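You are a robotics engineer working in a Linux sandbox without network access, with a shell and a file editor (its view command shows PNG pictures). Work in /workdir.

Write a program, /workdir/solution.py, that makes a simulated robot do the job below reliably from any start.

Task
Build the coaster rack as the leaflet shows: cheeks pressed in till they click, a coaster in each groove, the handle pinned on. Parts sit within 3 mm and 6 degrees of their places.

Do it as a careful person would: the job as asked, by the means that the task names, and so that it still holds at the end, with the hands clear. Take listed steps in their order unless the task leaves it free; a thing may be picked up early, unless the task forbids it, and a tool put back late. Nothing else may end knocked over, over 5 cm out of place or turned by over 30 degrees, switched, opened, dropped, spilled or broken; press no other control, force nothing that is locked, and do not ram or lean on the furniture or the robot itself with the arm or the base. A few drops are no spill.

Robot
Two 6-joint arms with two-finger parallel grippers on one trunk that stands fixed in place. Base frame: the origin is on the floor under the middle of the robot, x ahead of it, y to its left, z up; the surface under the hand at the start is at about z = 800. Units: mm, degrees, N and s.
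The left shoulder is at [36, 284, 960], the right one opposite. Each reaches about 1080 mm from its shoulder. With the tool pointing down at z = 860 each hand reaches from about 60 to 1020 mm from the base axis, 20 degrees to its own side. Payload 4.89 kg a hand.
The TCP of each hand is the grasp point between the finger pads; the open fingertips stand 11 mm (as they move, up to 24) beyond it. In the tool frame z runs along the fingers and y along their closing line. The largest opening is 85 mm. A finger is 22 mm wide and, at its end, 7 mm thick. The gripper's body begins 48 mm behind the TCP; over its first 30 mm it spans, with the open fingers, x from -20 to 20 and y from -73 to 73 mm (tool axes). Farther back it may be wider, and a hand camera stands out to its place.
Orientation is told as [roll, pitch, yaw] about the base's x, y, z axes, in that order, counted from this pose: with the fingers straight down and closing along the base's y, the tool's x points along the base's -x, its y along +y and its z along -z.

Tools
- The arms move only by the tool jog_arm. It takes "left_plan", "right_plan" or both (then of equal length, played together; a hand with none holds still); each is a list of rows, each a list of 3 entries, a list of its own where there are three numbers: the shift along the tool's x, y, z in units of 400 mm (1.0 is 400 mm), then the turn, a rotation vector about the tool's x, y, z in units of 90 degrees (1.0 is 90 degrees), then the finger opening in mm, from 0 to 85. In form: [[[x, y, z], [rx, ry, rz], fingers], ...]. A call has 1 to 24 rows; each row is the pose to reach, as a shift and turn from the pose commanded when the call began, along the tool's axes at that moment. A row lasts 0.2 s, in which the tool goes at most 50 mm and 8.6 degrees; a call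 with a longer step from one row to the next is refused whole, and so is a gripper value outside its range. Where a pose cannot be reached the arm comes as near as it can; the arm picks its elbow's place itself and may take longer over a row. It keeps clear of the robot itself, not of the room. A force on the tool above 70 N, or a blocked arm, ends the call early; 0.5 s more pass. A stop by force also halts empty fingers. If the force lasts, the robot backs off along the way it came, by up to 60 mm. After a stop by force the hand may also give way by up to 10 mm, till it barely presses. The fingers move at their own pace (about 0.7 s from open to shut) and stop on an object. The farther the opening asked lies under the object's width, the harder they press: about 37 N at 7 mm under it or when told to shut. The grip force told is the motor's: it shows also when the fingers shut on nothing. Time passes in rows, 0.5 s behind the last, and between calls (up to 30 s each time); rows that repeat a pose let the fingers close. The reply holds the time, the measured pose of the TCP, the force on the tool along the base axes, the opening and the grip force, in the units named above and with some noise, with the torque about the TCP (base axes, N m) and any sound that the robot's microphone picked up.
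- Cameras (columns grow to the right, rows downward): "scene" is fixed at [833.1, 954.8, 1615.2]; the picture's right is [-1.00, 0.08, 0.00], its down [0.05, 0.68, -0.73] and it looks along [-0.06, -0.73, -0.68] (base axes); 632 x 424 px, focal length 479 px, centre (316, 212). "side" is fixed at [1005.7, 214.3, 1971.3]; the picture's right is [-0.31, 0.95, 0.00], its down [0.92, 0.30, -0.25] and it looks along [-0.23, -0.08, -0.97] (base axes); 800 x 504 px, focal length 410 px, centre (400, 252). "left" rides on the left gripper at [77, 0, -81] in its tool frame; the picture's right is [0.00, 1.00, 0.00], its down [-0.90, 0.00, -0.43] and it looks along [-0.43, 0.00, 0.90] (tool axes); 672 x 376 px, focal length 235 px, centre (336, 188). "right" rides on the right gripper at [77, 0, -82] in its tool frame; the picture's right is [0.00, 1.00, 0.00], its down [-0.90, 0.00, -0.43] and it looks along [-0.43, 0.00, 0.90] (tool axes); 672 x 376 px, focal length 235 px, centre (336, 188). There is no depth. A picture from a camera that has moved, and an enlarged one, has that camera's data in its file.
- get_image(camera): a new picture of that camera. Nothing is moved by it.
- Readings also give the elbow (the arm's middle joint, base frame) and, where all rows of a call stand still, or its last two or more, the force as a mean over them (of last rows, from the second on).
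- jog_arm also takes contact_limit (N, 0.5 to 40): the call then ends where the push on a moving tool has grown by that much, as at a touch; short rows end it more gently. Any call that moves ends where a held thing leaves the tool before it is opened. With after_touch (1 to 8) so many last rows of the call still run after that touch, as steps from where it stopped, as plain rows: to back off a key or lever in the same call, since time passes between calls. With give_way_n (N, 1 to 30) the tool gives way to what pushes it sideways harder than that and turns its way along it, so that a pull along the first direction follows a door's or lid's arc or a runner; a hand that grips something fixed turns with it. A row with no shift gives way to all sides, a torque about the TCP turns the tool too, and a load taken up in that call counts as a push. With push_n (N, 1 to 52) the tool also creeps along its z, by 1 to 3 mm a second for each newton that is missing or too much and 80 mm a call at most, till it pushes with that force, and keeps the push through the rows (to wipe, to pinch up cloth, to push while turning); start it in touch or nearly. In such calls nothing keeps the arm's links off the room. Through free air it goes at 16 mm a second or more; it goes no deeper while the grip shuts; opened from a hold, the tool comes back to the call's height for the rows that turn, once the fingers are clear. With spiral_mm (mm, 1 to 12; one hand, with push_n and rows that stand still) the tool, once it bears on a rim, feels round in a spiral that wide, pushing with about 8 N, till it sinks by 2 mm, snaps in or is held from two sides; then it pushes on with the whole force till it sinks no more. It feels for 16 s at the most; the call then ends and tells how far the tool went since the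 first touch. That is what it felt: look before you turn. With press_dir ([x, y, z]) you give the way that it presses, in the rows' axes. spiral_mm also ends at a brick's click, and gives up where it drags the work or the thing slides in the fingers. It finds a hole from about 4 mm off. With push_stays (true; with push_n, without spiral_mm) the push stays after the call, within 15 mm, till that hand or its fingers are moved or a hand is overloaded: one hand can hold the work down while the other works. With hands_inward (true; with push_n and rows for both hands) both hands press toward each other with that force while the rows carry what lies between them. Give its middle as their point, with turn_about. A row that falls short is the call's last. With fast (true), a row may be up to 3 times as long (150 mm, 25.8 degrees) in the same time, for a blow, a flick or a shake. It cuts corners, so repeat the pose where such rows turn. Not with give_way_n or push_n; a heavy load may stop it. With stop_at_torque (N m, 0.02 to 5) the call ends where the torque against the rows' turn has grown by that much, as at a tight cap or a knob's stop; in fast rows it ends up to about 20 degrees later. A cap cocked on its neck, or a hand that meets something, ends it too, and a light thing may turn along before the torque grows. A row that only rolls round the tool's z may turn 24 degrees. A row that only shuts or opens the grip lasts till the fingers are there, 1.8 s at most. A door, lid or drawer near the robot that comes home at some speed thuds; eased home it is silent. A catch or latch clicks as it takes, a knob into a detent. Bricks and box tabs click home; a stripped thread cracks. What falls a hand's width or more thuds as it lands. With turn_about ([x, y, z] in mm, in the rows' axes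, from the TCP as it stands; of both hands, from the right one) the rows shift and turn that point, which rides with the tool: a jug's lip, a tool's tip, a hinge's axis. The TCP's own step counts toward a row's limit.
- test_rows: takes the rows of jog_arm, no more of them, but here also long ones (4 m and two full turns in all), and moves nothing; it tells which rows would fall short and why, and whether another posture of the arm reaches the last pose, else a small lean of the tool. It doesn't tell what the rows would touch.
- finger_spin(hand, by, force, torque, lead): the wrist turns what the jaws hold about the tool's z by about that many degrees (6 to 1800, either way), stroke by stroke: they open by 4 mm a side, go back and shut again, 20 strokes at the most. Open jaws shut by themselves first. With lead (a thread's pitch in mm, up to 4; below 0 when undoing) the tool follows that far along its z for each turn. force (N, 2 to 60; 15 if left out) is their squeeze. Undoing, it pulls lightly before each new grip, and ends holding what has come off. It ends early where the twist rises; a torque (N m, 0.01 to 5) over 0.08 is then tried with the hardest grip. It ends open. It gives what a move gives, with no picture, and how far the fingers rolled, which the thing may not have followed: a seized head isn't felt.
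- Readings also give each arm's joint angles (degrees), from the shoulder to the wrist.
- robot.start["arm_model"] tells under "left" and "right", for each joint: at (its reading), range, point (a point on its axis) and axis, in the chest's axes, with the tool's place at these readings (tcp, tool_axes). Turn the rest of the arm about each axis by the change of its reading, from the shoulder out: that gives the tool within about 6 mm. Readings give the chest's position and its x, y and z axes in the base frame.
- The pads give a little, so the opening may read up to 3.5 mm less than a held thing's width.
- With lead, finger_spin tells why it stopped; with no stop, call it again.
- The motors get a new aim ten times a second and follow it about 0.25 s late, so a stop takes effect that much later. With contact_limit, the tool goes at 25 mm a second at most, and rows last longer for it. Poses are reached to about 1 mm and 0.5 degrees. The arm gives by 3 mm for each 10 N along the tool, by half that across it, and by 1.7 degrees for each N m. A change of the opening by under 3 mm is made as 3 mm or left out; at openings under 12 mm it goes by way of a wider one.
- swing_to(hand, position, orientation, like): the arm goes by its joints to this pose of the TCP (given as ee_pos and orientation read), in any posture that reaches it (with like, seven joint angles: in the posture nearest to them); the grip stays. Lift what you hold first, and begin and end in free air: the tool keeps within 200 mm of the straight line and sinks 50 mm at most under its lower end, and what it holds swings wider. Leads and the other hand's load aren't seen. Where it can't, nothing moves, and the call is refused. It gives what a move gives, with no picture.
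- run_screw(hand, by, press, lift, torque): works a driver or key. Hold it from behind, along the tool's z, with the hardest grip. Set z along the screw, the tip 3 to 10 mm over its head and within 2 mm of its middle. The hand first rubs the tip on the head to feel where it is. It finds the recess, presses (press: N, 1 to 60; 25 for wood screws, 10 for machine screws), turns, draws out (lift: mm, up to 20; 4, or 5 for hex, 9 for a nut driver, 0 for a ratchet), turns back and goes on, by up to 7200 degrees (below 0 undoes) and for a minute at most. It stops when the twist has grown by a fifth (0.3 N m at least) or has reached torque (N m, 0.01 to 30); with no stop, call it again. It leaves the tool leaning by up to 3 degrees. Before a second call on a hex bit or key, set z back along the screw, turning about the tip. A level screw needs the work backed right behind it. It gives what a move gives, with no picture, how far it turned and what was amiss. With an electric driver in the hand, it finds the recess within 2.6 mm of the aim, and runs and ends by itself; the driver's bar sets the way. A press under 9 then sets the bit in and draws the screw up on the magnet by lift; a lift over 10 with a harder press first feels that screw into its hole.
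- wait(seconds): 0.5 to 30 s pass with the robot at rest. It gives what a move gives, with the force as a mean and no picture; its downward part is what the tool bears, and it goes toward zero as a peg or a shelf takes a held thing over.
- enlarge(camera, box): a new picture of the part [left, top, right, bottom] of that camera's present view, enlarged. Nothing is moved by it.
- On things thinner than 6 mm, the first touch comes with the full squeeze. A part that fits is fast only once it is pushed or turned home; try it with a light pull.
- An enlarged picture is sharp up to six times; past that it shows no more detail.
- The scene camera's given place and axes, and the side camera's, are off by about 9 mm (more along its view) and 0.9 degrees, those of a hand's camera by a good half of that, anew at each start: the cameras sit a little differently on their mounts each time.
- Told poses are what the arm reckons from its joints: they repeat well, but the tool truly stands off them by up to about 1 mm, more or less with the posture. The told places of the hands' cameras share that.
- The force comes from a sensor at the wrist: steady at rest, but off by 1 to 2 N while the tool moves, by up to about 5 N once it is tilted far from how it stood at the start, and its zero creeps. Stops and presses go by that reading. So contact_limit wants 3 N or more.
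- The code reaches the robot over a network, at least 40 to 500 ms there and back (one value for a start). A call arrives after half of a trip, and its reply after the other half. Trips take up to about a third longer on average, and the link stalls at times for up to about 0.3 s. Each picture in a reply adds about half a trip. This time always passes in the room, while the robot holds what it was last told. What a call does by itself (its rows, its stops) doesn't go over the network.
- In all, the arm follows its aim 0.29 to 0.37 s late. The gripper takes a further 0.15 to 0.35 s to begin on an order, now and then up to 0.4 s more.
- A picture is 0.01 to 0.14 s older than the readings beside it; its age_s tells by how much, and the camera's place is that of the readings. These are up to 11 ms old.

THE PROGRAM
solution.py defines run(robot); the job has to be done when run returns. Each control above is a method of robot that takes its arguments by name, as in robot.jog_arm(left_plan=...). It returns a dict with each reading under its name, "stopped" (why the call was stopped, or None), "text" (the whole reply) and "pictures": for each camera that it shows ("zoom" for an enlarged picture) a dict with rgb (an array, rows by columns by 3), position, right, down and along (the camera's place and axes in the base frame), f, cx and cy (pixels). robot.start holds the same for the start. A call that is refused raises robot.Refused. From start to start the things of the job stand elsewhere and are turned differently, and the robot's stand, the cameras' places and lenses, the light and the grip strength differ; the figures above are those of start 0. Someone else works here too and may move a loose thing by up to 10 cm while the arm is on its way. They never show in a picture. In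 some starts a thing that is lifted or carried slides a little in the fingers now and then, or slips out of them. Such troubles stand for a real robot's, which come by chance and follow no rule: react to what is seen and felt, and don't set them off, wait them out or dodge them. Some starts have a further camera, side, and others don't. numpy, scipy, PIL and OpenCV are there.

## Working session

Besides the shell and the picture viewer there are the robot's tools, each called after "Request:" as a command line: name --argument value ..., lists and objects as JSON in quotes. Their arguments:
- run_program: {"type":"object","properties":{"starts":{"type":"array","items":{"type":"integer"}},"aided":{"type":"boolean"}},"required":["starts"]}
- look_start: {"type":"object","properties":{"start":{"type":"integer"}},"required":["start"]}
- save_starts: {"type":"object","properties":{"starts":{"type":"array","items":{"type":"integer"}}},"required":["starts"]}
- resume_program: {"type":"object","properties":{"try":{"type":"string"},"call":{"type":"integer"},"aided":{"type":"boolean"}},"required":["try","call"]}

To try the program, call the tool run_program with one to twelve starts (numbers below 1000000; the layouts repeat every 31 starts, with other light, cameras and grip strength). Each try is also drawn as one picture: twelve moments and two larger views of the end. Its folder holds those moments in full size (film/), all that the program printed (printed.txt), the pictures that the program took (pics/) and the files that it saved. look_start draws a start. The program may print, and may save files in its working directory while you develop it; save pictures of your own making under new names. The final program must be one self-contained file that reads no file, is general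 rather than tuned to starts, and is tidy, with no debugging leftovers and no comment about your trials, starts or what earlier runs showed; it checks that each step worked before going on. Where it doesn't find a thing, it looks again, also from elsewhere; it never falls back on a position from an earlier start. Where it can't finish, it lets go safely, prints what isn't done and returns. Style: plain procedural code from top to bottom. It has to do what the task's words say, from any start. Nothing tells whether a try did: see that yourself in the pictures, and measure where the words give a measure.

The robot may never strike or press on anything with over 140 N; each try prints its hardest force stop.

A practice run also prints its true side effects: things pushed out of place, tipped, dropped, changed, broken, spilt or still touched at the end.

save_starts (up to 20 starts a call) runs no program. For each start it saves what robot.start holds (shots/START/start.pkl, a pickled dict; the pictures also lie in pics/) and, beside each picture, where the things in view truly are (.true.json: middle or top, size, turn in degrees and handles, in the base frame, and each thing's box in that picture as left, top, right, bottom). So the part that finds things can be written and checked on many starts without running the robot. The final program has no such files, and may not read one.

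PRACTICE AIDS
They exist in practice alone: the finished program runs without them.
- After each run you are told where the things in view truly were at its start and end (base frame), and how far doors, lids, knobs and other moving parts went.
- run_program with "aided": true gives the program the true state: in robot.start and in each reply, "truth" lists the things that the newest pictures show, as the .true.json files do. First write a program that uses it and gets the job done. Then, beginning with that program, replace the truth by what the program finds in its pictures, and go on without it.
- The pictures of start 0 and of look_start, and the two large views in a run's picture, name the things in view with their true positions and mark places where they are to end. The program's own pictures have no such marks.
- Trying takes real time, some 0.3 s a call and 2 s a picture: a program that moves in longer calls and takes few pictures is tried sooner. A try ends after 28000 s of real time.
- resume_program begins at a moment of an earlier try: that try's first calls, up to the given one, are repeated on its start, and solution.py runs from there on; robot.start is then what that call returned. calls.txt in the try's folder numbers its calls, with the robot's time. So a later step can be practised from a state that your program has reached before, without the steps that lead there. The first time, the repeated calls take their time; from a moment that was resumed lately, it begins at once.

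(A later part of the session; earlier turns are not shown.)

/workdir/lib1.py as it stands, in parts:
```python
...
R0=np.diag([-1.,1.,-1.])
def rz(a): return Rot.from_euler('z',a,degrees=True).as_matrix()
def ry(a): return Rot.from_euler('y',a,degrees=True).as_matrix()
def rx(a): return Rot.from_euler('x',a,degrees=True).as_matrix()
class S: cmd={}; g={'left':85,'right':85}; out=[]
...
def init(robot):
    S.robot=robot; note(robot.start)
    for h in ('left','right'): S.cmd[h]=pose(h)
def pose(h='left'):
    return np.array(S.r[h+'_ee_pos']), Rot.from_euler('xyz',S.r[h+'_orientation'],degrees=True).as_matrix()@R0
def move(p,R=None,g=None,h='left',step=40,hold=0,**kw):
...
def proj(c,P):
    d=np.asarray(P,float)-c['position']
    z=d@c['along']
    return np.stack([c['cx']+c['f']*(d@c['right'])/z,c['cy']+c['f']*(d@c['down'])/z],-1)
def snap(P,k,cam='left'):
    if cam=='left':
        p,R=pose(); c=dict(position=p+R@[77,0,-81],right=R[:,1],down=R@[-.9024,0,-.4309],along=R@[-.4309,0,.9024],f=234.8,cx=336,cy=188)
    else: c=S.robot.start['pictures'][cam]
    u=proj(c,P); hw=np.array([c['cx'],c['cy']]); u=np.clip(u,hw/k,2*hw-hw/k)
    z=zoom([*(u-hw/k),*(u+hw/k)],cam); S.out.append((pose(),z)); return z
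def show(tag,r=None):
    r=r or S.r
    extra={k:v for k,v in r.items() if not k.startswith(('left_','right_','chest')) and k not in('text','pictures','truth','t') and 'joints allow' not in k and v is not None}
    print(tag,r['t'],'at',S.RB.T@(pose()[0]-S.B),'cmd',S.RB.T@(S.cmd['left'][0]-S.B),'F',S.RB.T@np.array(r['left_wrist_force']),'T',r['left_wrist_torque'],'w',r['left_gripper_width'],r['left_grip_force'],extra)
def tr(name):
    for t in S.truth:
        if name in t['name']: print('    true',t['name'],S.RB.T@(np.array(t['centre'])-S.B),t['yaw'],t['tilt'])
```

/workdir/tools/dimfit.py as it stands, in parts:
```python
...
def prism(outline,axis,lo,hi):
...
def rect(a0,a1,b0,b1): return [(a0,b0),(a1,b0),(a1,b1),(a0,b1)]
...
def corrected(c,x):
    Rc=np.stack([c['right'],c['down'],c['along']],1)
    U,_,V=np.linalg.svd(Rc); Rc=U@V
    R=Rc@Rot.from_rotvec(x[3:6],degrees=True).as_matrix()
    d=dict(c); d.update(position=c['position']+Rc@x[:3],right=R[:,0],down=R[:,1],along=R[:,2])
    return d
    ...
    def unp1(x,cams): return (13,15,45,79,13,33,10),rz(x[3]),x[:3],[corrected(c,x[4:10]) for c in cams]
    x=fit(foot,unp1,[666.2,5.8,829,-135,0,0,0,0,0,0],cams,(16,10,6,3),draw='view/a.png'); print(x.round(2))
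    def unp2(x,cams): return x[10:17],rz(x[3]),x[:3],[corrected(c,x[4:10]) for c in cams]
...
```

```bash
cd /workdir; cat > tools/sweep.py <<'E'
import sys; sys.path.insert(0,'tools')
from dimfit import *
out=pickle.load(open('runs/010_start0/ex5.pkl','rb'))
cal=np.array([-1.49,-0.39,-5.21,-0.39,0.42,0.22])
C=[corrected(o[1],cal) for o in out]
RB=rz(-135); B=np.array([666.18,6.6,828.12-29])+RB@np.array([0,28,0])
ims=[]
for k in (8,12):
    im=cv2.resize(C[k]['rgb'],None,fx=2,fy=2,interpolation=cv2.INTER_CUBIC); c=C[k]
    im=(255*(im/255.)**.7).astype(np.uint8)
    for x in range(-400,501,50):
        for y in range(-150,301,50):
            u=proj(c,B+RB@[x,y,0])*2
            cv2.circle(im,(int(u[0]),int(u[1])),2,(255,0,255),-1)
            if x%100==0 and y%100==0: cv2.putText(im,f'{x},{y}',(int(u[0]),int(u[1])),0,.4,(255,255,0))
    ims.append(im)
cv2.imwrite('view/a.png',np.vstack(ims)[...,::-1])
# plane sweep per reference view -> point cloud -> height map
P=[]
mask=np.ones((376,672),bool); mask[228:,:262]=False; mask[228:,415:]=False; mask[350:]=False
for k,c in enumerate(C):
    nb=[j for j in range(len(C)) if j!=k and np.linalg.norm(C[j]['position']-c['position'])<170]
    v,u=np.mgrid[:376,:672]+.5
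    d=c['along']+((u-336)/c['f'])[...,None]*c['right']+((v-188)/c['f'])[...,None]*c['down']
    ref=cv2.GaussianBlur(c['rgb'].astype(np.float32),(0,0),.7)
    def nrm(a):
        a=a-cv2.blur(a,(7,7)); return a/np.sqrt(cv2.blur((a*a).sum(2),(7,7))+30)[...,None]
    rn=nrm(ref); zs=np.arange(-12,330,4.); sc=[]
    for z in zs:
        X=c['position']+d*((B[2]+z-c['position'][2])/d[...,2])[...,None]
        s=[]
        for j in nb:
            q=(proj(C[j],X)-.5).astype(np.float32)
            w=cv2.remap(cv2.GaussianBlur(C[j]['rgb'].astype(np.float32),(0,0),.7),q[...,0],q[...,1],cv2.INTER_LINEAR)
            m=cv2.remap(mask.astype(np.float32),q[...,0],q[...,1],cv2.INTER_LINEAR)
            s.append(cv2.blur((nrm(w)*rn).sum(2),(7,7))*m)
        s=np.sort(np.array(s),0)[-3:].mean(0); sc.append(s)
    sc=np.array(sc); z=zs[sc.argmax(0)]; ok=(sc.max(0)>.72)&mask&(np.abs(z-cv2.medianBlur(z.astype(np.float32),5))<5)
    X=c['position']+d*((B[2]+z-c['position'][2])/d[...,2])[...,None]
    P.append((X[ok]-B)@RB)
P=np.vstack(P); np.save('cloud.npy',P)
E
time python3 tools/sweep.py; cat > tools/hm.py <<'E'
import numpy as np
P=np.load('cloud.npy')
xs=np.arange(-400,521,20)
print('     ',' '.join('%3d'%(x//10) for x in xs))
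for y in range(-160,300,20):
    row=[]
    for x in xs:
        z=P[(np.abs(P[:,0]-x)<10)&(np.abs(P[:,1]-y)<10),2]
        row.append('%3d'%np.sort(z)[-12] if len(z)>12 else '  .')
    print('%4d '%y,' '.join(row))
E
python3 tools/hm.py
```

```text
      -40 -38 -36 -34 -32 -30 -28 -26 -24 -22 -20 -18 -16 -14 -12 -10  -8  -6  -4  -2   0   2   4   6   8  10  12  14  16  18  20  22  24  26  28  30  32  34  36  38  40  42  44  46  48  50  52
-160  -12 -12 -12  -4  -4  16  -4   0   4  -4   4   8 -12 311 311 -12  -4   4  48  28   0  -4 -12 -12   4  12   0  -4  -8   4   8   8  -4 291  12   8   0 208 112  75   4  -4  -8   8   4   0 152
-140   12  16  12  20  16  20  48  60  32  36  56  32  12  12  12 180 192 196  12  16  12  16  16 192 192 192 192 180 156 156 132 128  20  20  16  16 263 303 216  12   8   .   .   . 220 184 160
-120    .   .   .   .   .   .   .   .   0  24  32  28   0   .   .   . 196 196   . 192 200 200 200 200 267  88 267 267 267 259 263 263 188 200 267 267 327 315 287   0   4   .   . 251 220   . 216
-100    .   .   .   .   .  12  20  20  24  24  20  20  20  20  20  16  16  16  20  16  16  20  20 283 291  96 327 287 327 327 327  16  16  16  16  12   .   .   .   .   4  -4   .   .   .   .   .
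 -80   20  20  28  24  28  12   8   8   8   8  12  12   8   8   8  20  20  20  16  12  20  16   8  20  28  24   8   8   8  16  16  12  12  12 279 279  24 295 283   .   4  -4   .   .   .   .   .
 -60   44  60  60  60  52  12 104 116 112 136 144  56 231 176 164 184  36 224 184 231 251  40  52 295  60  72 200 176 279 299 319 283   .   . 327  20  20  16 327   .   4   0 303 303 295 279 263
 -40   84  84  84  92  92  24 108 112 108 112 112 112 128 148 200 176 168 184 235 231 120  32  32 259 164  28  80 116 212 227 128 287 307  16  20  20   .   .   . 235   4   .   .   .   . 231 208
 -20  120 120 120 124 112  20 108 112 108 112 108 112 148 176 196 172 172 227 220 231  56 192 100  40  32  96  72 156 164 184 156 212   .   .  16  12   . 247 204 188   8   0   .   .   .   .   .
   0  144 144 156 152  11  20 112 108 108 108 108 124 140 152  76 132 136  56 168  36  36  32  36 144 148 192  12 156 160 120 160 156   .   .   .  12   .   . 315 172 239 235  48   .   .   .   .
  20  192 196 196 192 188  16 108 108 108 108 112 108 112 128   . 100 120  20   .   .   .   .   . 132 132 136 128 152 160  52 160 192 172 255   .  12   .   .  52 100  16 303  52  16  24  28   8
  40  200 220 227 227 216  12 104 104 104 104 104 100 108  28   .   .   .  20  20   .   .   .  20  20 100 116 116 124 132 188 124 279  16 279   .  12   .   .  12  16 259 271  72   4   8   8   8
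  60  231 235 235 259 259   8  -8 100 100  48 100  52 100   .   .   .   .  20  20   .   .   .  20  20  -7  80  80  88 100 164  96 108   .  12   .  12   .   .   8  12   8 172 243  36 188 172   .
  80    .   .  40 259 259  16   .   .  28  32   .  36   .  12  12  11  20  20  20  24  24  28  20  20  28  28 200  36  60 196 220  68  64  64  32  12   .   .   .   . 168 192 196  88  -4   .   .
 100    .   .  28  19   4   8   0   .   .   .   0 -11   0   8   8   8   8  12  12  16  16  12  12  16  20  24 200  52  48 200 200 200 164 271  28  12   . 184   .   .   4   4 124 184 184  56  36
 120    .  12  16   8   .   .   .   .  16  20  24  12   7  12  11   8   8   .   4   .  12  12   8   8  12  20  24  44  40  48  52  72  36  48  20  16  16 108  20  20   4  32 104  80 164  92  32
 140    .  56  44  12   .   .  20  60  20  24  24  28  28  24  19   4  11   4   8   8   8   4   4   8   8   .   4 128  24  48  56  28 100 124  16   8   8 140  16   8   4  88 124 116  40  56  48
 160    .  32  28  20   8  44  48  56  60  56  52  36  48  52  60  56  56  48   .   .   .   .   .   .  36   .   . 200 200  76 128   0 188 200  52  60  56 124 148  44  16  76  80  32  12  40  40
 180    .  16  16  16  24  40  44  44  44  44  44  44  44  48  52  48  48  48   8   4   8   8  11   8  20  12  48 200 132 128 136  16 216 212  48  52  52  44  60  16  12  -4  16  16  12  40  32
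 200    .  76  12  16  28  40  40   .   .   .  40  43  40   .   .  27  44  48   8   7   4   4   8   8  20  11  44 132 136 128 132 152 196 136  40  32  52  56  12  12   .   .   .  -8  12  -8   8
 220    .  67   0  16  32  40  40   .   .   .  40  44  40   .   .   .  44  52   4   4   7   8   8   8  16  12  44  88  24  40 108 172 184 120  96  28  36  16  16  12  12   .   .   .   .   . -11
 240   55  40  24  16  35  44  40   .  60  40  40  44  40   .   .   .  40  48   4   4   4   4   8  12  16  12 200  32  15  40 172 172 172  96  16  16  72   .  15  36  -4   .   .   .   .   .   .
 260   36  32  27  28  44  48  52  56  56  56  56  44  48  56  56  60  48  48   7   8   7  12   4  12   8   8  32  36 152 172 172 172 112 120  80  76  76 152  -4   8   8   .   .   .   .   .   .
 280   20  19  20  20  35  44  44  44  40  55  56  40  44  44  44  52  44  48  12   4   . 156 140   4  -8   4  40 140 172 172 172 140 104 116  80  84  76 116  44  27   .   .   .   .   .   .   .
real	4m25.431s
user	4m32.478s
sys	0m10.668s
```

View /workdir/view/a.png

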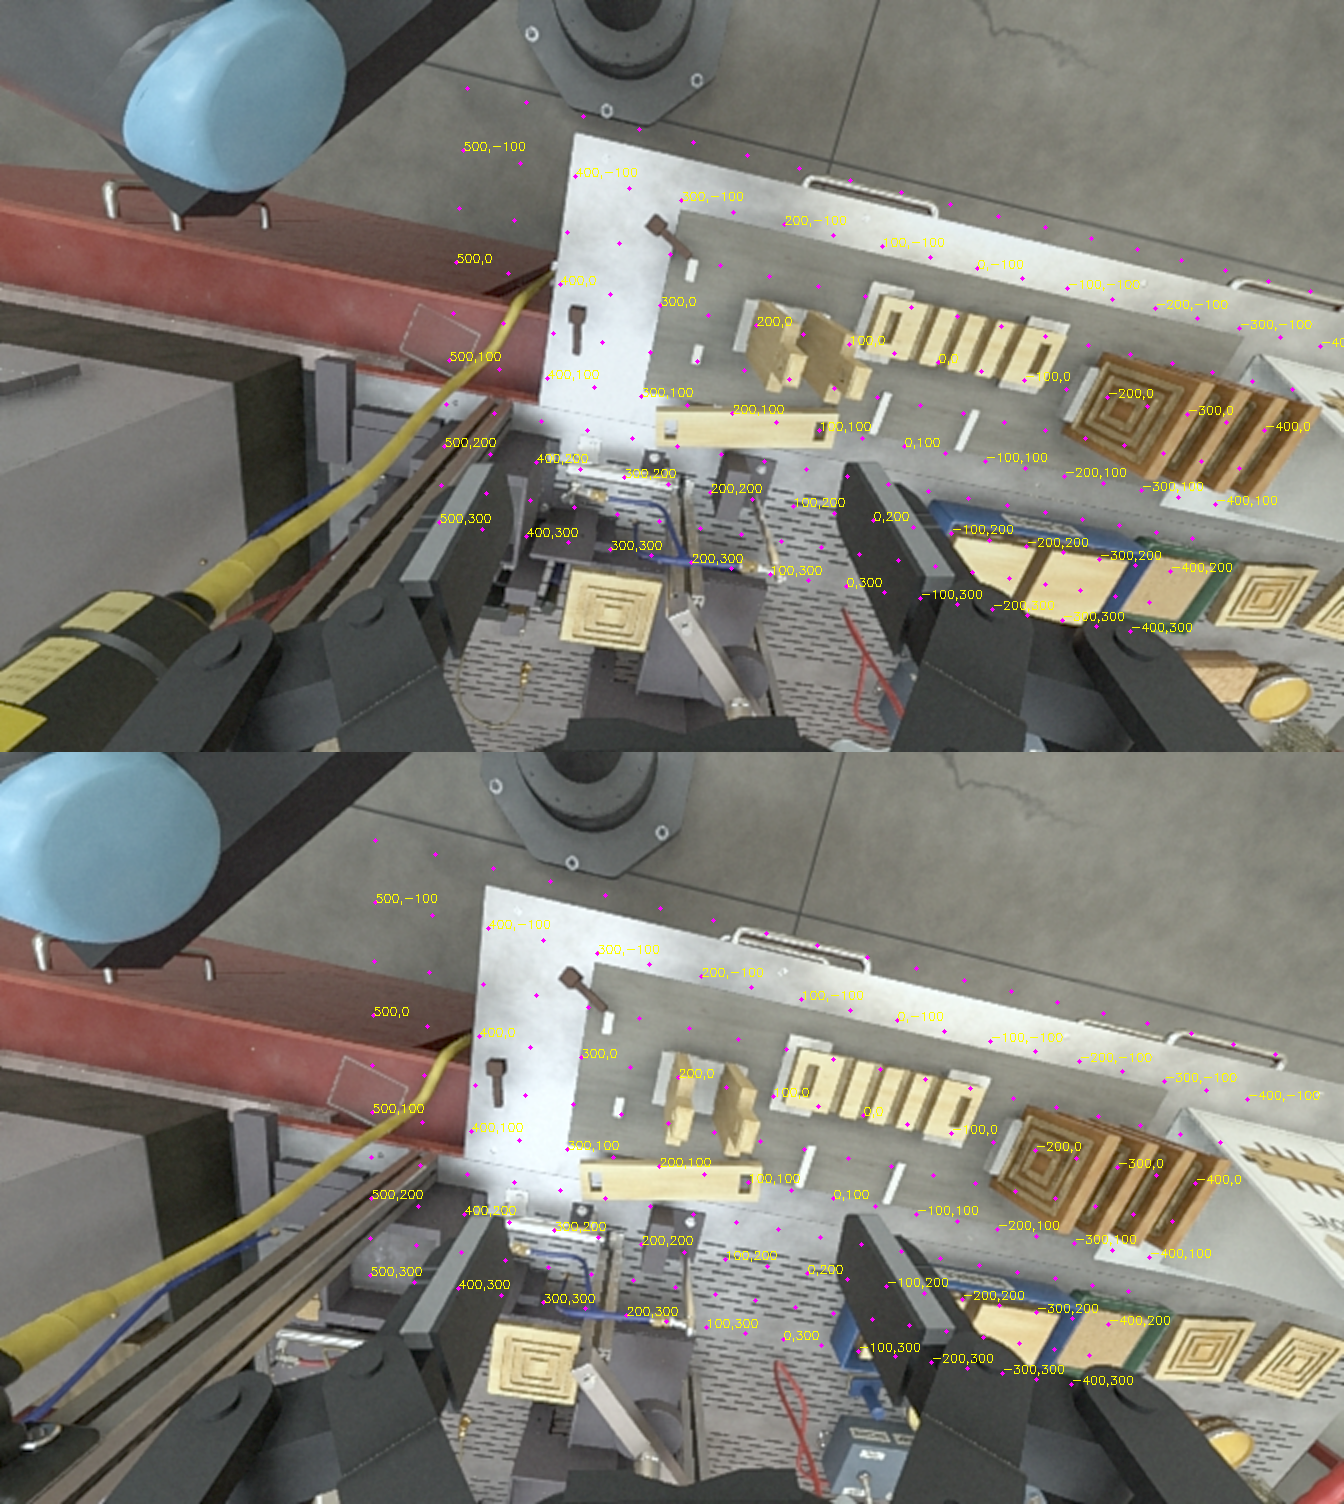

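```bash
cd /workdir; cat > tools/truth.py <<'E'
import pickle, json, glob, numpy as np
def things(i):
    th=[]
    for f in sorted(glob.glob(f'/workdir/shots/{i%31}/pics/*.true.json')):
        for t in json.load(open(f))['things']:
            t=dict(t); t.pop('box',None)
            if t not in th: th.append(t)
    return th
def board(i):
    th=things(i)
    ch=[t for t in th if t['name']=='rack cheek']; co=[t for t in th if t['name']=='oiled coaster']
    a=np.radians(ch[0]['yaw']); R=np.array([[np.cos(a),-np.sin(a),0],[np.sin(a),np.cos(a),0],[0,0,1]])
    c=(np.sum([t['centre'] for t in ch+co],0)-R@[156+204-161-197-233-269,0,0])/6; c[2]=800
    return R,c,ch[0]['yaw']
E
cat > tools/obst.py <<'E'
import sys; sys.path.insert(0,'tools')
from dimfit import *
from truth import *
boxes=[((135,150,0),(250,420,215)),((250,150,0),(400,420,90)),((415,105,0),(480,175,750)),((400,-10,0),(470,110,330)),((-310,155,0),(-45,280,50)),((-760,-110,0),(-315,110,270))]
ims=[]
for i,cam in ((5,'scene'),(3,'side'),(8,'scene'),(14,'side'),(18,'scene'),(24,'side')):
    s=pickle.load(open(f'shots/{i}/start.pkl','rb')); c=s['pictures'][cam]; RB,B,_=board(i)
    k=1.25
    im=cv2.resize(c['rgb'],None,fx=k,fy=k,interpolation=cv2.INTER_CUBIC)
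    for lo,hi in boxes:
        for e in prism(rect(lo[0],hi[0],lo[1],hi[1]),2,lo[2],hi[2]):
            u=proj(c,np.array(e[:2])@RB.T+B)*k
            cv2.line(im,tuple(u[0].astype(int)),tuple(u[1].astype(int)),(0,255,0),1,cv2.LINE_AA)
    ims.append(im[:530,:1000])
cv2.imwrite('view/a.png',np.vstack([np.hstack(ims[j:j+2]) for j in (0,2,4)])[...,::-1])
for i in range(31):
    RB,B,y=board(i); L=[t for t in things(i) if 'leaflet' in t['name']]
    print(i,B.round(),y,[(RB.T@(np.array(t['centre'])-B)).round().tolist()+[t['yaw']-y] for t in L],(RB.T@(np.array([60,420,960])-B)).round(),end=' | ' if i%2==0 else '\n')
E
python3 tools/obst.py
```

```text
0 [686. -14. 800.] -135.0 [] [ 136. -750.  160.] | 1 [756.  57. 800.] -135.0 [] [ 236. -749.  160.]
2 [686. -85. 800.] -135.0 [] [  86. -800.  160.] | 3 [395. 425. 800.] -90.0 [] [   5. -335.  160.]
4 [756.  56. 800.] -135.0 [] [ 235. -750.  160.] | 5 [445. 525. 800.] -90.0 [[-553.0, 34.0, 133.0, -1.0]] [ 105. -385.  160.]
6 [721. -49. 800.] -135.0 [] [ 136. -800.  160.] | 7 [686. -85. 800.] -135.0 [] [  86. -800.  160.]
8 [445. 425. 800.] -90.0 [[-531.0, -21.0, 133.0, 0.0]] [   5. -385.  160.] | 9 [756. -14. 800.] -135.0 [] [ 186. -799.  160.]
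10 [445. 525. 800.] -90.0 [] [ 105. -385.  160.] | 11 [445. 525. 800.] -90.0 [] [ 105. -385.  160.]
12 [686. -14. 800.] -135.0 [] [ 136. -750.  160.] | 13 [721.  21. 800.] -135.0 [] [ 186. -749.  160.]
14 [756. -14. 800.] -135.0 [] [ 186. -799.  160.] | 15 [686. -14. 800.] -135.0 [] [ 136. -750.  160.]
16 [721. -50. 800.] -135.0 [] [ 136. -800.  160.] | 17 [756. -14. 800.] -135.0 [] [ 186. -799.  160.]
18 [395. 475. 800.] -90.0 [] [  55. -335.  160.] | 19 [686. -14. 800.] -135.0 [] [ 136. -750.  160.]
20 [445. 475. 800.] -90.0 [] [  55. -385.  160.] | 21 [445. 525. 800.] -90.0 [] [ 105. -385.  160.]
22 [721. -50. 800.] -135.0 [] [ 136. -800.  160.] | 23 [756.  56. 800.] -135.0 [] [ 235. -750.  160.]
24 [445. 525. 800.] -90.0 [[-529.0, -4.0, 133.0, -2.0]] [ 105. -385.  160.] | 25 [686. -14. 800.] -135.0 [] [ 136. -750.  160.]
26 [721.  21. 800.] -135.0 [] [ 186. -749.  160.] | 27 [721.  21. 800.] -135.0 [] [ 186. -749.  160.]
28 [721. -49. 800.] -135.0 [] [ 136. -800.  160.] | 29 [650. -50. 800.] -135.0 [] [  85. -750.  160.]
30 [445. 475. 800.] -90.0 [] [  55. -385.  160.] | 
```

View /workdir/view/a.png

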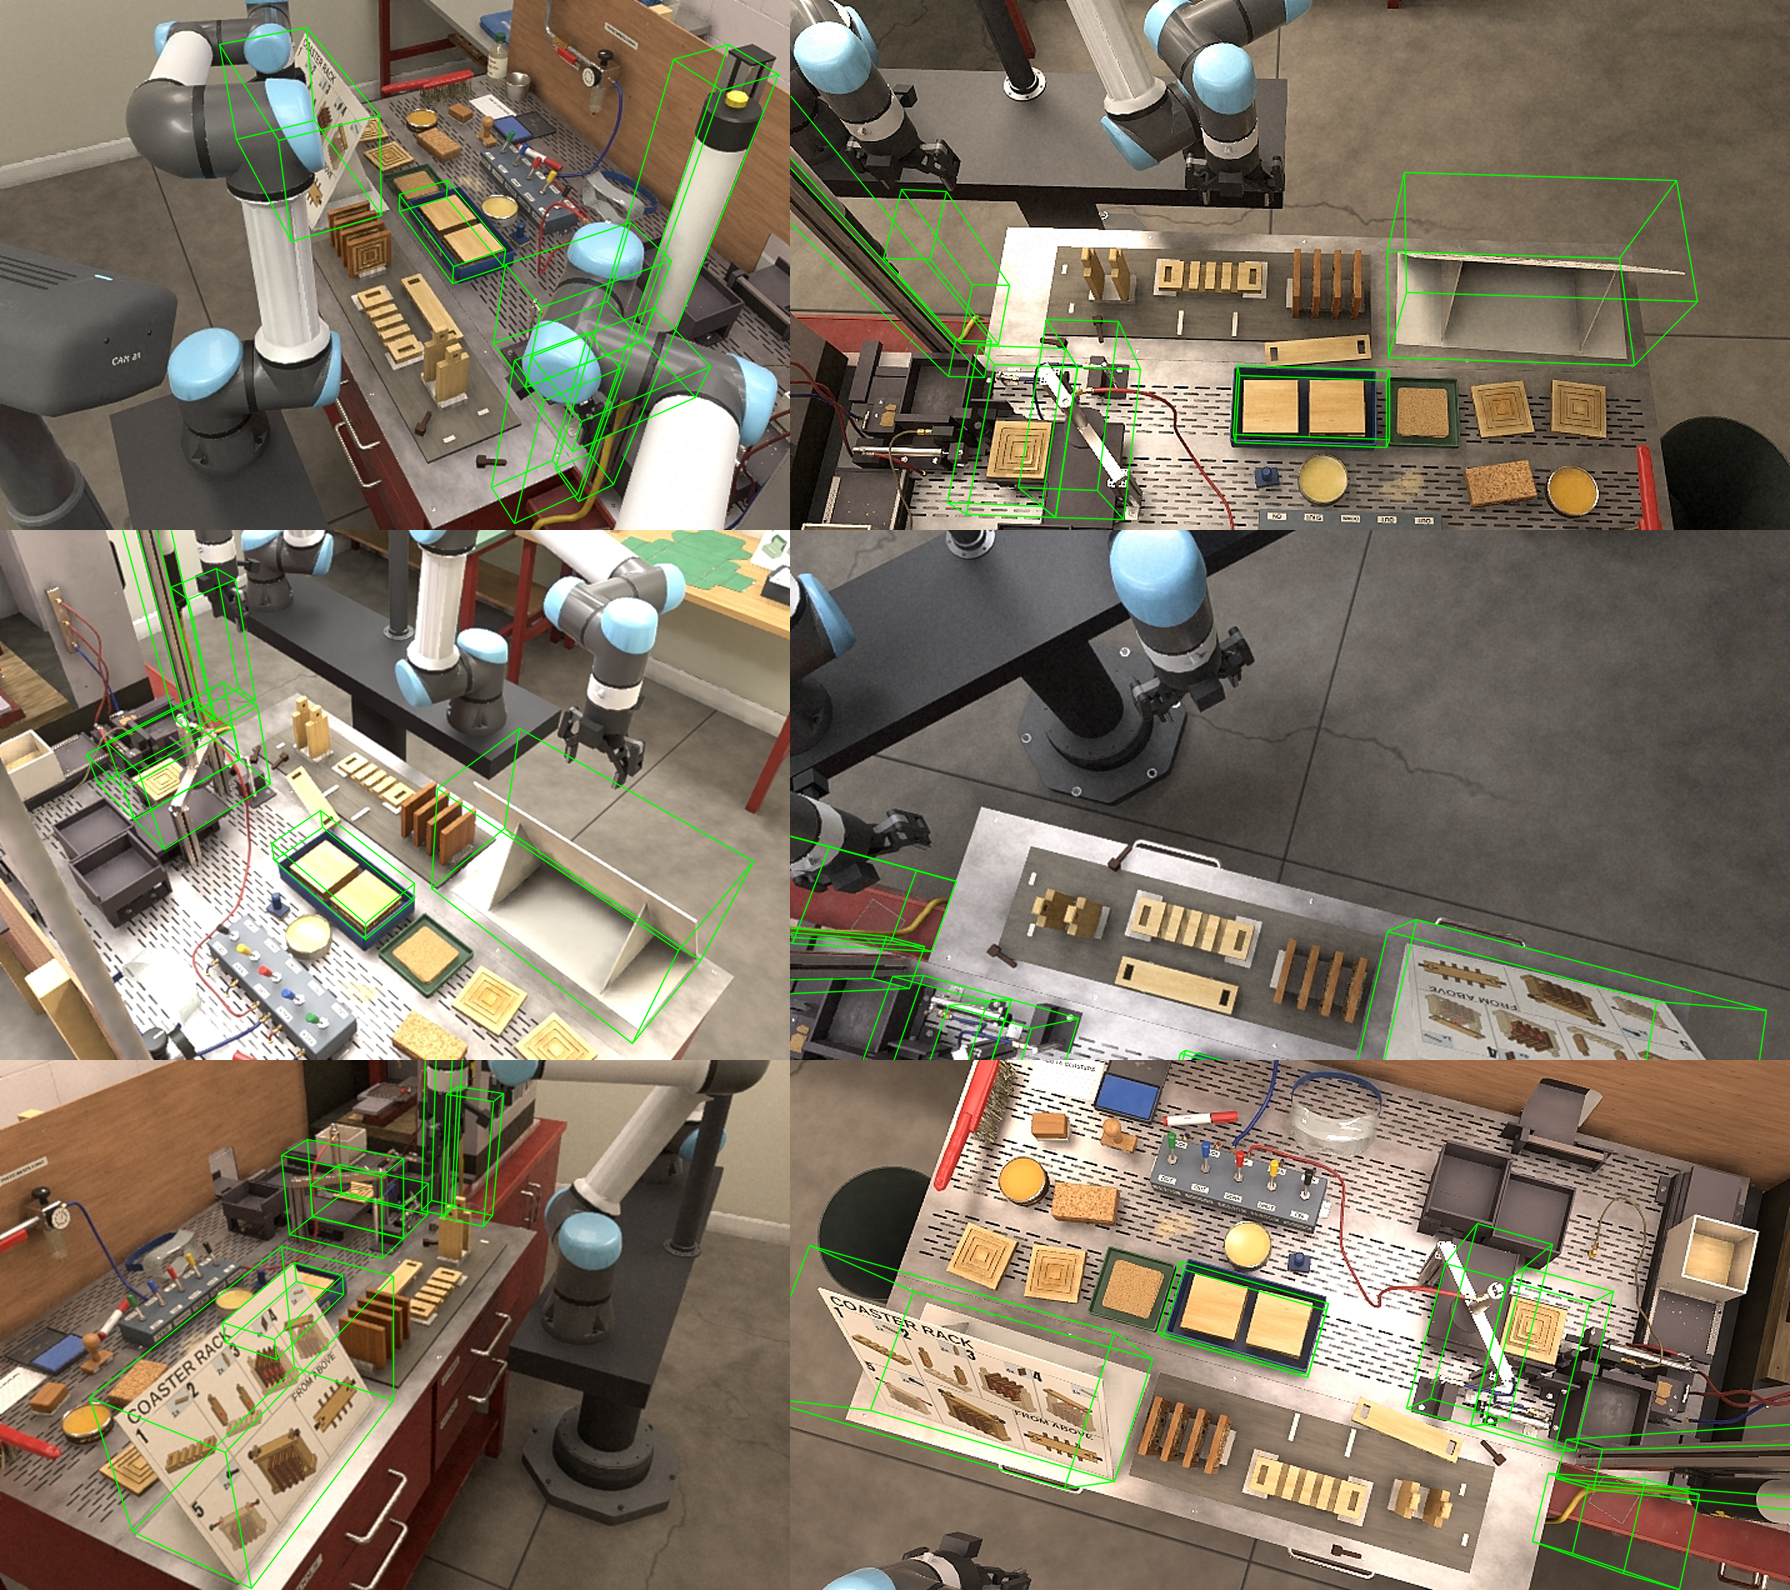

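```bash
cd /workdir; cat > tools/obst2.py <<'E'
import sys; sys.path.insert(0,'tools')
from dimfit import *
from truth import *
out=pickle.load(open('runs/010_start0/ex5.pkl','rb'))
cal=np.array([-1.49,-0.39,-5.21,-0.39,0.42,0.22])
C=[corrected(o[1],cal) for o in out]
RB=rz(-135); B=np.array([666.18,6.6,828.12-29])+RB@np.array([0,28,0])
o2=pickle.load(open('runs/005_start0/ex1.pkl','rb')); C+=[corrected(o2[k][1],cal) for k in (0,14,16,18,24,26)]
# yellow hose by space carving
g=np.stack(np.meshgrid(np.arange(380,560,4.),np.arange(-30,200,4.),np.arange(-20,420,20.),indexing='ij'),-1)
vote=np.zeros(g.shape[:3]);seen=np.zeros(g.shape[:3])
for c in C[5:15]+C[-6:]:
    hsv=cv2.cvtColor(c['rgb'],cv2.COLOR_RGB2HSV); m=((hsv[...,0]>20)&(hsv[...,0]<33)&(hsv[...,1]>150)&(hsv[...,2]>60))
    u=proj(c,g@RB.T+B).astype(int); ok=(u[...,0]>=0)&(u[...,0]<672)&(u[...,1]>=0)&(u[...,1]<376)
    vote+=m[np.clip(u[...,1],0,375),np.clip(u[...,0],0,671)]&ok; seen+=ok
for k in range(g.shape[2]):
    v=vote[:,:,k]; m=v>=v.max()
    print(g[0,0,k,2],v.max(),g[:,:,k][m].mean(0)[:2].round(),m.sum())
boxes=[((425,120,0),(465,160,700)),((140,165,0),(165,190,200)),((165,150,0),(205,215,55)),((215,165,0),(245,205,205)),((235,150,0),(370,195,60))]
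ims=[]
for c in (C[9],C[12],C[-1],C[-3]):
    k=1.4
    im=cv2.resize(c['rgb'],None,fx=k,fy=k,interpolation=cv2.INTER_CUBIC);im=(255*(im/255.)**.6).astype(np.uint8)
    for lo,hi in boxes:
        for e in prism(rect(lo[0],hi[0],lo[1],hi[1]),2,lo[2],min(hi[2],250)):
            u=proj(c,np.array(e[:2])@RB.T+B)*k
            cv2.line(im,tuple(u[0].astype(int)),tuple(u[1].astype(int)),(0,255,0),1,cv2.LINE_AA)
    ims.append(im)
cv2.imwrite('view/a.png',np.vstack([np.hstack(ims[j:j+2]) for j in (0,2)])[...,::-1])
E
python3 tools/obst2.py
```

```text
-20.0 14.0 [475. 102.] 6
0.0 14.0 [478. 105.] 7
20.0 14.0 [477. 105.] 7
40.0 14.0 [476. 104.] 6
60.0 14.0 [476. 106.] 5
80.0 14.0 [478. 108.] 5
100.0 14.0 [477. 109.] 5
120.0 13.0 [475. 111.] 7
140.0 13.0 [473. 109.] 7
160.0 12.0 [472. 112.] 8
180.0 12.0 [470. 111.] 9
200.0 12.0 [458. 100.] 2
220.0 10.0 [468. 108.] 10
240.0 9.0 [473. 112.] 16
260.0 9.0 [458.  96.] 2
280.0 7.0 [452.  86.] 1
300.0 6.0 [465.  99.] 30
320.0 6.0 [448.  80.] 10
340.0 4.0 [445.  70.] 46
360.0 4.0 [432.  53.] 31
380.0 4.0 [412.  29.] 19
400.0 4.0 [408.  22.] 9
```

View /workdir/view/a.png

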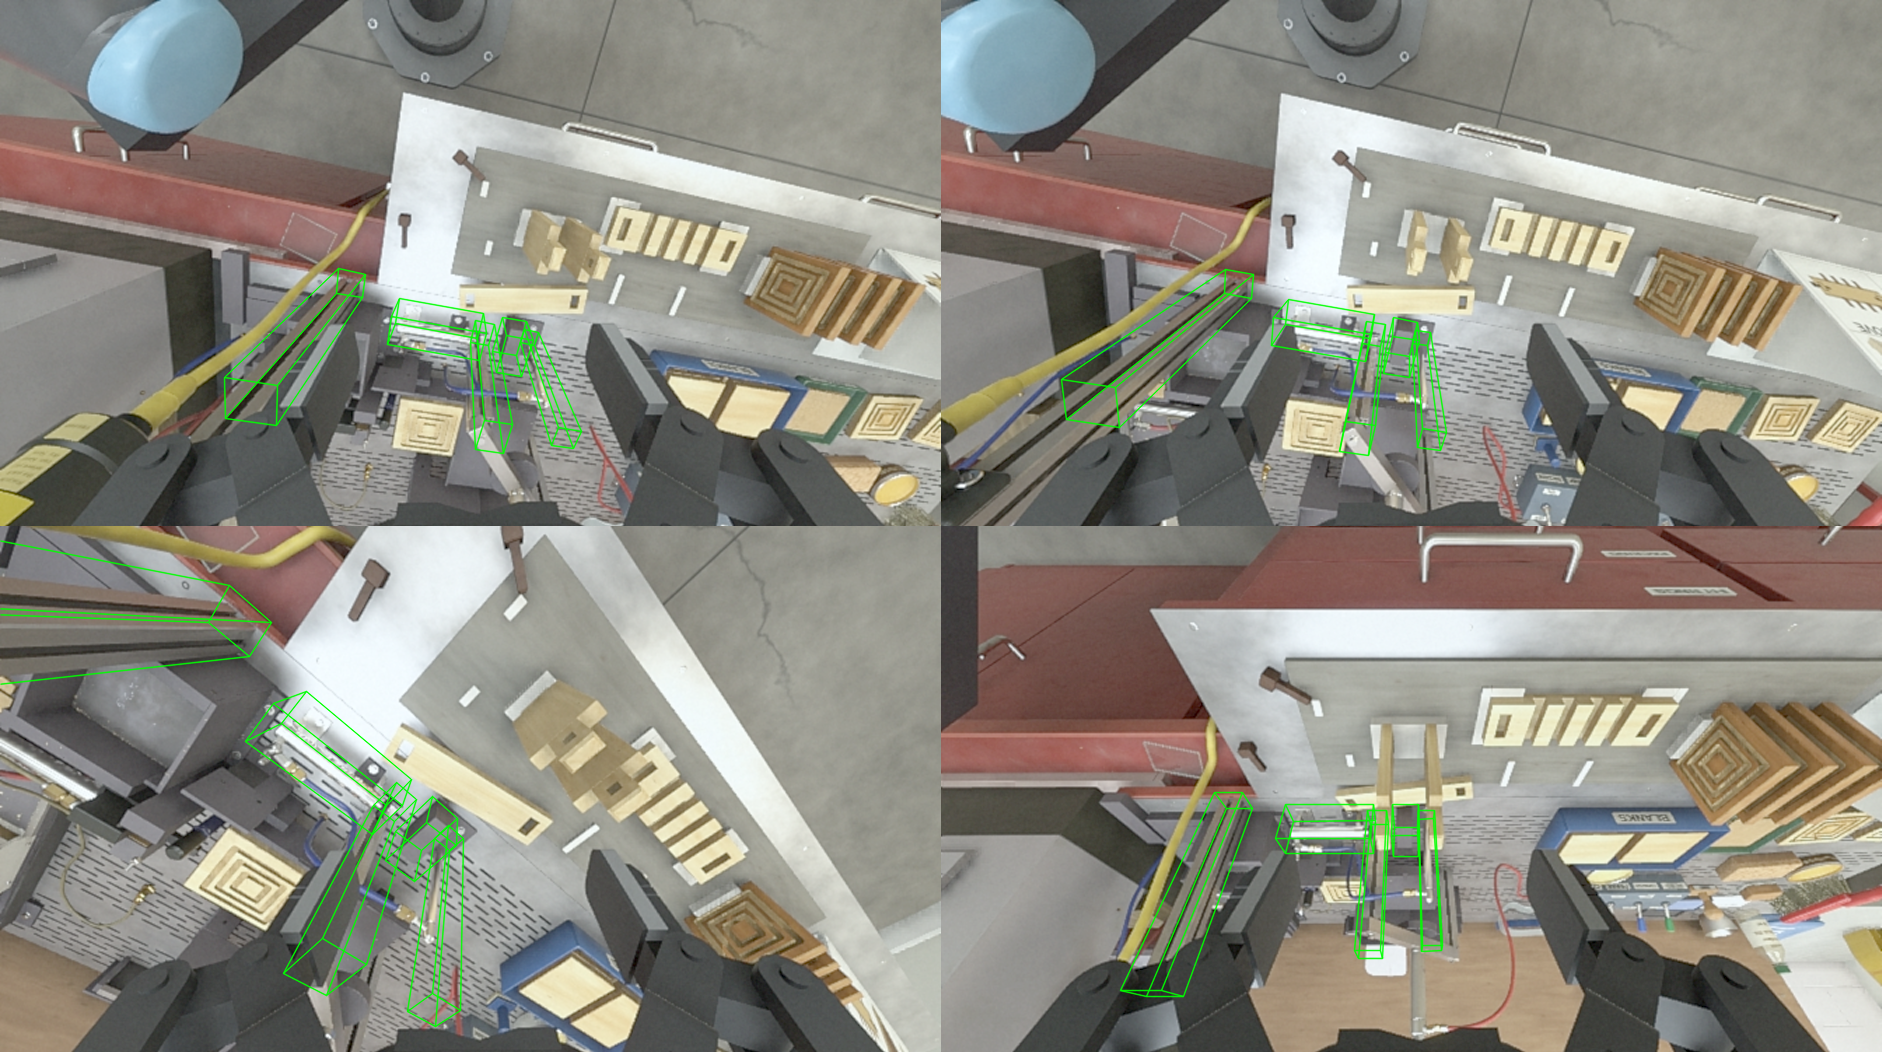

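```bash
cd /workdir; cat > ex6.py <<'E'
def run(robot):
    init(robot)
    S.RB=RB=rz(-135); S.B=B=np.array([686,-14,800.])
    W=lambda *l: B+RB@np.array(l,float)
    p,R=pose('right'); move(p+[-250,-300,150],R,85,'right')
    R=RB@rz(90)@R0
    for x0,x1 in ((156,-79),(204,79)):
        move(W(x0,0,230),R,26)
        move(W(x0,0,143),hold=1,step=25)
        move(W(x0,0,143),g=0,hold=1); show('grip')
        move(W(x0,0,200),step=20); move(W(x1,-28,200),step=30); move(W(x1,-28,165),hold=1,step=20); show('above')
        r=move(W(x1,-28,145),step=5,contact_limit=5); show('touch')
        r=move(S.cmd['left'][0],hold=10,push_n=26); show('pushed'); print(r['text'][-300:])
        move(pose()[0],hold=1); show('relax')
        move(S.cmd['left'][0],g=26,hold=1); move(W(x1,-28,230))
    tr('cheek')
    Rt=RB@rx(12)@rz(90)@R0
    for x0,x1 in ((-161,45),(-197,15),(-233,-15),(-269,-45)):
        tip=np.array([0,-31,107-22.]); tcp=tip-RB.T@Rt[:,2]*24
        move(W(x0,0,80)+RB@tcp,Rt,22)
        move(W(x0,0,0)+RB@tcp,hold=1,step=20); show('at coaster')
        move(S.cmd['left'][0],g=0,hold=1); show('grip')
        move(W(x0,0,150)+RB@tcp,step=20); move(W(x1,-28,160)+RB@tcp,step=30); move(W(x1,-28,25)+RB@tcp,hold=1,step=20); show('above')
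        snap(W(x1,-70,70),1.5); snap(W(x1,-28,100),5,'scene')
        r=move(W(x1,-28,0)+RB@tcp,step=5,contact_limit=4); show('touch')
        move(W(x1,-28,5.5)+RB@tcp,hold=1); show('relax')
        move(S.cmd['left'][0],g=17,hold=1); show('open'); move(W(x1,-28,110)+RB@tcp,step=15)
    tr('coaster')
    Rh=rz(56.37)@ry(-1.71)@rx(9.01); ph=np.array([631.06,-221.64,812.2])
    Rg=Rh@R0
    print('tool x in board',RB.T@Rg[:,0])
    g=ph+Rh@[0,0,-3+22.5]
    move(g+[0,0,220],Rg,56); move(g+Rh@[0,0,40],step=25); r=move(g,step=10,hold=1,contact_limit=8); show('at handle')
    move(S.cmd['left'][0],g=0,hold=1); show('grip')
    move(g+[0,0,200],step=20); Rp=RB@rz(180)@R0
    move(W(0,-28,129+3+22.5+60),Rp); move(W(0,-28,129+3+22.5+40),hold=1); show('above'); snap(W(79,-28,175),3); snap(W(0,-28,175),1)
    r=move(W(0,-28,129+3+22.5-5),step=5,contact_limit=6); show('touch'); snap(W(79,-28,140),3)
    move(pose()[0]+[0,0,.5],hold=1); show('relax')
    move(S.cmd['left'][0],g=56,hold=1); move(W(0,-28,250),step=20); tr('handle')
    for head,yaw,pitch,side in ((np.array([430.3,-292.9,809.6]),-38.9,6.6,1),(np.array([426,-183,813.])-rz(14)@ry(-11)@[25.5,0,0],14,-11,-1)):
        Rn=rz(yaw)@ry(pitch)
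        Rg=Rn@R0
        g=head+Rn@[3,0,-5+24]
        move(W(250,-28,260)); move(g+[0,0,150],Rg,30); move(g+Rn@[0,0,30],step=25); r=move(g,step=10,hold=1,contact_limit=8); show('at pin')
        move(S.cmd['left'][0],g=0,hold=1); show('grip'); snap(pose()[0]+pose()[1]@[-15,0,19],3)
        move(g+[0,0,220],step=20)
        Rp=RB@rz(180 if side>0 else 0)@R0
        z=145.6-5+24
        move(W(side*160,-28,230),RB@rz(90)@R0); move(W(side*160,-28,230),Rp); move(W(side*150,-28,z),hold=1); show('before'); snap(W(side*110,-28,145),3); snap(W(side*95,-28,145),6,'scene')
        for x in (140,136,134,132,130,127,124,120,116,112,110,108,107,106,105):
            r=move(W(side*x,-28,z),hold=2); show(x)
            if abs((RB.T@r['left_wrist_force'])[0])>6: break
        snap(W(side*95,-28,145),3); snap(W(side*95,-28,145),6,'scene')
        move(pose()[0],hold=1); move(S.cmd['left'][0],g=26,hold=1); move(W(side*110,-28,260),step=15); tr('pin')
    snap(W(0,-28,100),4,'scene'); snap(W(0,-28,100),6,'side')
    pickle.dump(S.out,open('ex6.pkl','wb'))
E
cat lib1.py ex6.py > solution.py
```

```text
(no output)
```

Request:
run_program --starts '[0]' --aided true

```text
start 0: the program ran to its end; ended at 288 s after 151 calls; force stops 0; side effects: none; picture: runs/011_start0/film.png
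truly, at the start (base frame, mm): oiled coaster middle [876.0, 176.0, 859.0], turned -135.0 degrees; oiled coaster middle [851.0, 151.0, 859.0], turned -135.0 degrees; oiled coaster middle [825.0, 125.0, 859.0], turned -135.0 degrees; oiled coaster middle [800.0, 100.0, 859.0], turned -135.0 degrees; tusk pin middle [426.0, -183.0, 813.0], turned -166.0 degrees; tusk pin middle [450.0, -310.0, 807.0], turned 141.0 degrees; rack handle middle [631.0, -222.0, 812.0], turned 56.0 degrees; rack cheek middle [576.0, -124.0, 884.0], turned -135.0 degrees; rack cheek middle [542.0, -158.0, 884.0], turned -135.0 degrees; clamp pad middle [631.0, -326.0, 830.0], slid to -0.0 (shut 0.0, open 30.0); rack foot middle [666.0, 6.0, 819.0], turned -135.0 degrees; rack kit board middle [686.0, -14.0, 811.0], turned -135.0 degrees; press platen middle [783.0, -349.0, 946.0], slid to -0.0 (shut 0.0, open 70.0); clear acrylic offcut middle [382.0, -458.0, 755.0], turned -153.0 degrees; black suction head middle [607.0, -529.0, 885.0], turned -135.0 degrees; short grey plastic strip middle [426.0, -522.0, 808.0], turned -135.0 degrees
truly, at the end (base frame, mm): oiled coaster middle [699.0, 37.0, 864.0], turned -135.0 degrees; oiled coaster middle [677.0, 16.0, 864.0], turned -135.0 degrees; oiled coaster middle [655.0, -4.0, 864.0], turned -135.0 degrees; oiled coaster middle [629.0, -20.0, 864.0], turned -135.0 degrees; tusk pin middle [424.0, -179.0, 813.0], turned -162.0 degrees; tusk pin middle [450.0, -310.0, 807.0], turned 141.0 degrees; rack handle middle [627.0, -217.0, 813.0], turned 41.0 degrees; rack cheek middle [723.0, 61.0, 890.0], turned -135.0 degrees; rack cheek middle [611.0, -50.0, 890.0], turned -135.0 degrees; rack foot middle [667.0, 6.0, 819.0], turned -135.0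 degrees; rack kit board middle [686.0, -14.0, 811.0], turned -135.0 degrees; pine blank middle [933.0, -88.0, 834.0], turned -133.0 degrees; pine blank middle [932.0, -88.0, 822.0], turned -133.0 degrees; pine blank middle [932.0, -88.0, 810.0], turned -135.0 degrees; pine blank middle [1012.0, -5.0, 834.0], turned -134.0 degrees; blue parts box middle [972.0, -46.0, 822.0], turned -135.0 degrees
truly, parts that move: clamp pad slides from 0 (shut) to 30 (open) mm: -0 at the start, -0 to -0 on the way, -0 at the end; press platen slides from 0 (shut) to 70 (open) mm: -0 at the start, -0 to -0 on the way, -0 at the end; fittings drawer slides from 0 (shut) to 340 (open) mm: 0 at the start, 0 to 0 on the way, 0 at the end; transfer pusher slides from 0 (shut) to 122 (open) mm: -0 at the start, -0 to -0 on the way, -0 at the end
was asked; the commanded pose now lies on the row's line, as far along as the tool got"}
grip 239.5 at [329.94 -97.44  36.3 ] cmd [330.29 -97.23  37.1 ] F [ 0.28 -0.14 -0.8 ] T [0.04, -0.08, -0.01] w 0.0 30.3 {}
before 252.5 at [-149.62  -26.87  164.  ] cmd [-150.   -28.   164.6] F [-0.49 -0.78 -0.6 ] T [-0.1, -0.03, 0.0] w 0.0 29.8 {}
140 255.7 at [-139.8  -26.8  163.9] cmd [-140.   -28.   164.6] F [-0.07 -0.07 -0.5 ] T [0.0, 0.01, 0.0] w 0.0 29.7 {}
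136 257.4 at [-136.12  -26.38  164.1 ] cmd [-136.   -28.   164.6] F [ 0.71 -0.    0.2 ] T [0.09, -0.05, 0.01] w 0.0 30.1 {}
134 259.1 at [-133.22  -26.73  163.8 ] cmd [-134.   -28.   164.6] F [ 0.35  0.35 -0.3 ] T [0.1, 0.01, 0.0] w 0.0 29.7 {}
132 260.8 at [-132.16  -26.8   163.9 ] cmd [-132.   -28.   164.6] F [-0.21  0.35 -0.2 ] T [0.03, 0.06, 0.0] w 0.0 29.5 {}
130 262.5 at [-129.82  -26.16  163.9 ] cmd [-130.   -28.   164.6] F [-0.   -0.71  0.3 ] T [-0.04, -0.07, 0.0] w 0.0 30.1 {}
127 264.2 at [-126.78  -26.52  163.6 ] cmd [-127.   -28.   164.6] F [-0.21 -0.35 -0.2 ] T [-0.03, -0.02, 0.01] w 0.0 29.6 {}
124 265.8 at [-124.03  -26.73  163.8 ] cmd [-124.   -28.   164.6] F [0.07 0.21 0.  ] T [0.05, 0.01, 0.01] w 0.0 29.9 {}
120 267.5 at [-120.7   -26.52  163.7 ] cmd [-120.   -28.   164.6] F [-0.35 -0.64  0.4 ] T [-0.06, -0.03, 0.01] w 0.0 30.3 {}
116 269.1 at [-116.25  -26.73  163.7 ] cmd [-116.   -28.   164.6] F [-0.57  0.85 -0.4 ] T [0.04, 0.16, 0.01] w 0.0 30.1 {}
112 270.9 at [-111.72  -26.87  163.6 ] cmd [-112.   -28.   164.6] F [-0.14 -0.42 -0.2 ] T [-0.03, -0.02, 0.0] w 0.0 29.8 {}
110 272.5 at [-109.67  -26.23  164.4 ] cmd [-110.   -28.   164.6] F [-0.14  0.28  0.  ] T [0.03, 0.04, 0.0] w 0.0 29.4 {}
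108 274.2 at [-108.61  -26.45  164.3 ] cmd [-108.   -28.   164.6] F [ 0.49  0.35 -0.2 ] T [0.11, -0.02, 0.0] w 0.0 30.4 {}
107 276.0 at [-107.27  -26.66  164.5 ] cmd [-107.   -28.   164.6] F [ 0.42 -0.42  0.5 ] T [0.01, -0.09, 0.01] w 0.0 30.5 {}
106 277.7 at [-105.64  -26.59  164.3 ] cmd [-106.   -28.   164.6] F [ 0.64 -0.35  0.2 ] T [0.06, -0.09, 0.01] w 0.0 29.6 {}
105 279.3 at [-105.71  -26.66  164.3 ] cmd [-105.   -28.   164.6] F [ 0.64 -0.64  0.2 ] T [0.02, -0.12, 0.0] w 0.0 29.4 {}
    true tusk pin [301.93 -68.59  13.  ] -162.0 11
    true tusk pin [376.18  42.43   7.  ] 141.0 7
    true pine blank [-122.33  226.98   34.  ] -133.0 0
    true pine blank [-121.62  226.27   22.  ] -133.0 0
    true pine blank [-121.62  226.27   10.  ] -135.0 0
    true pine blank [-236.88  224.15   34.  ] -134.0 0
```

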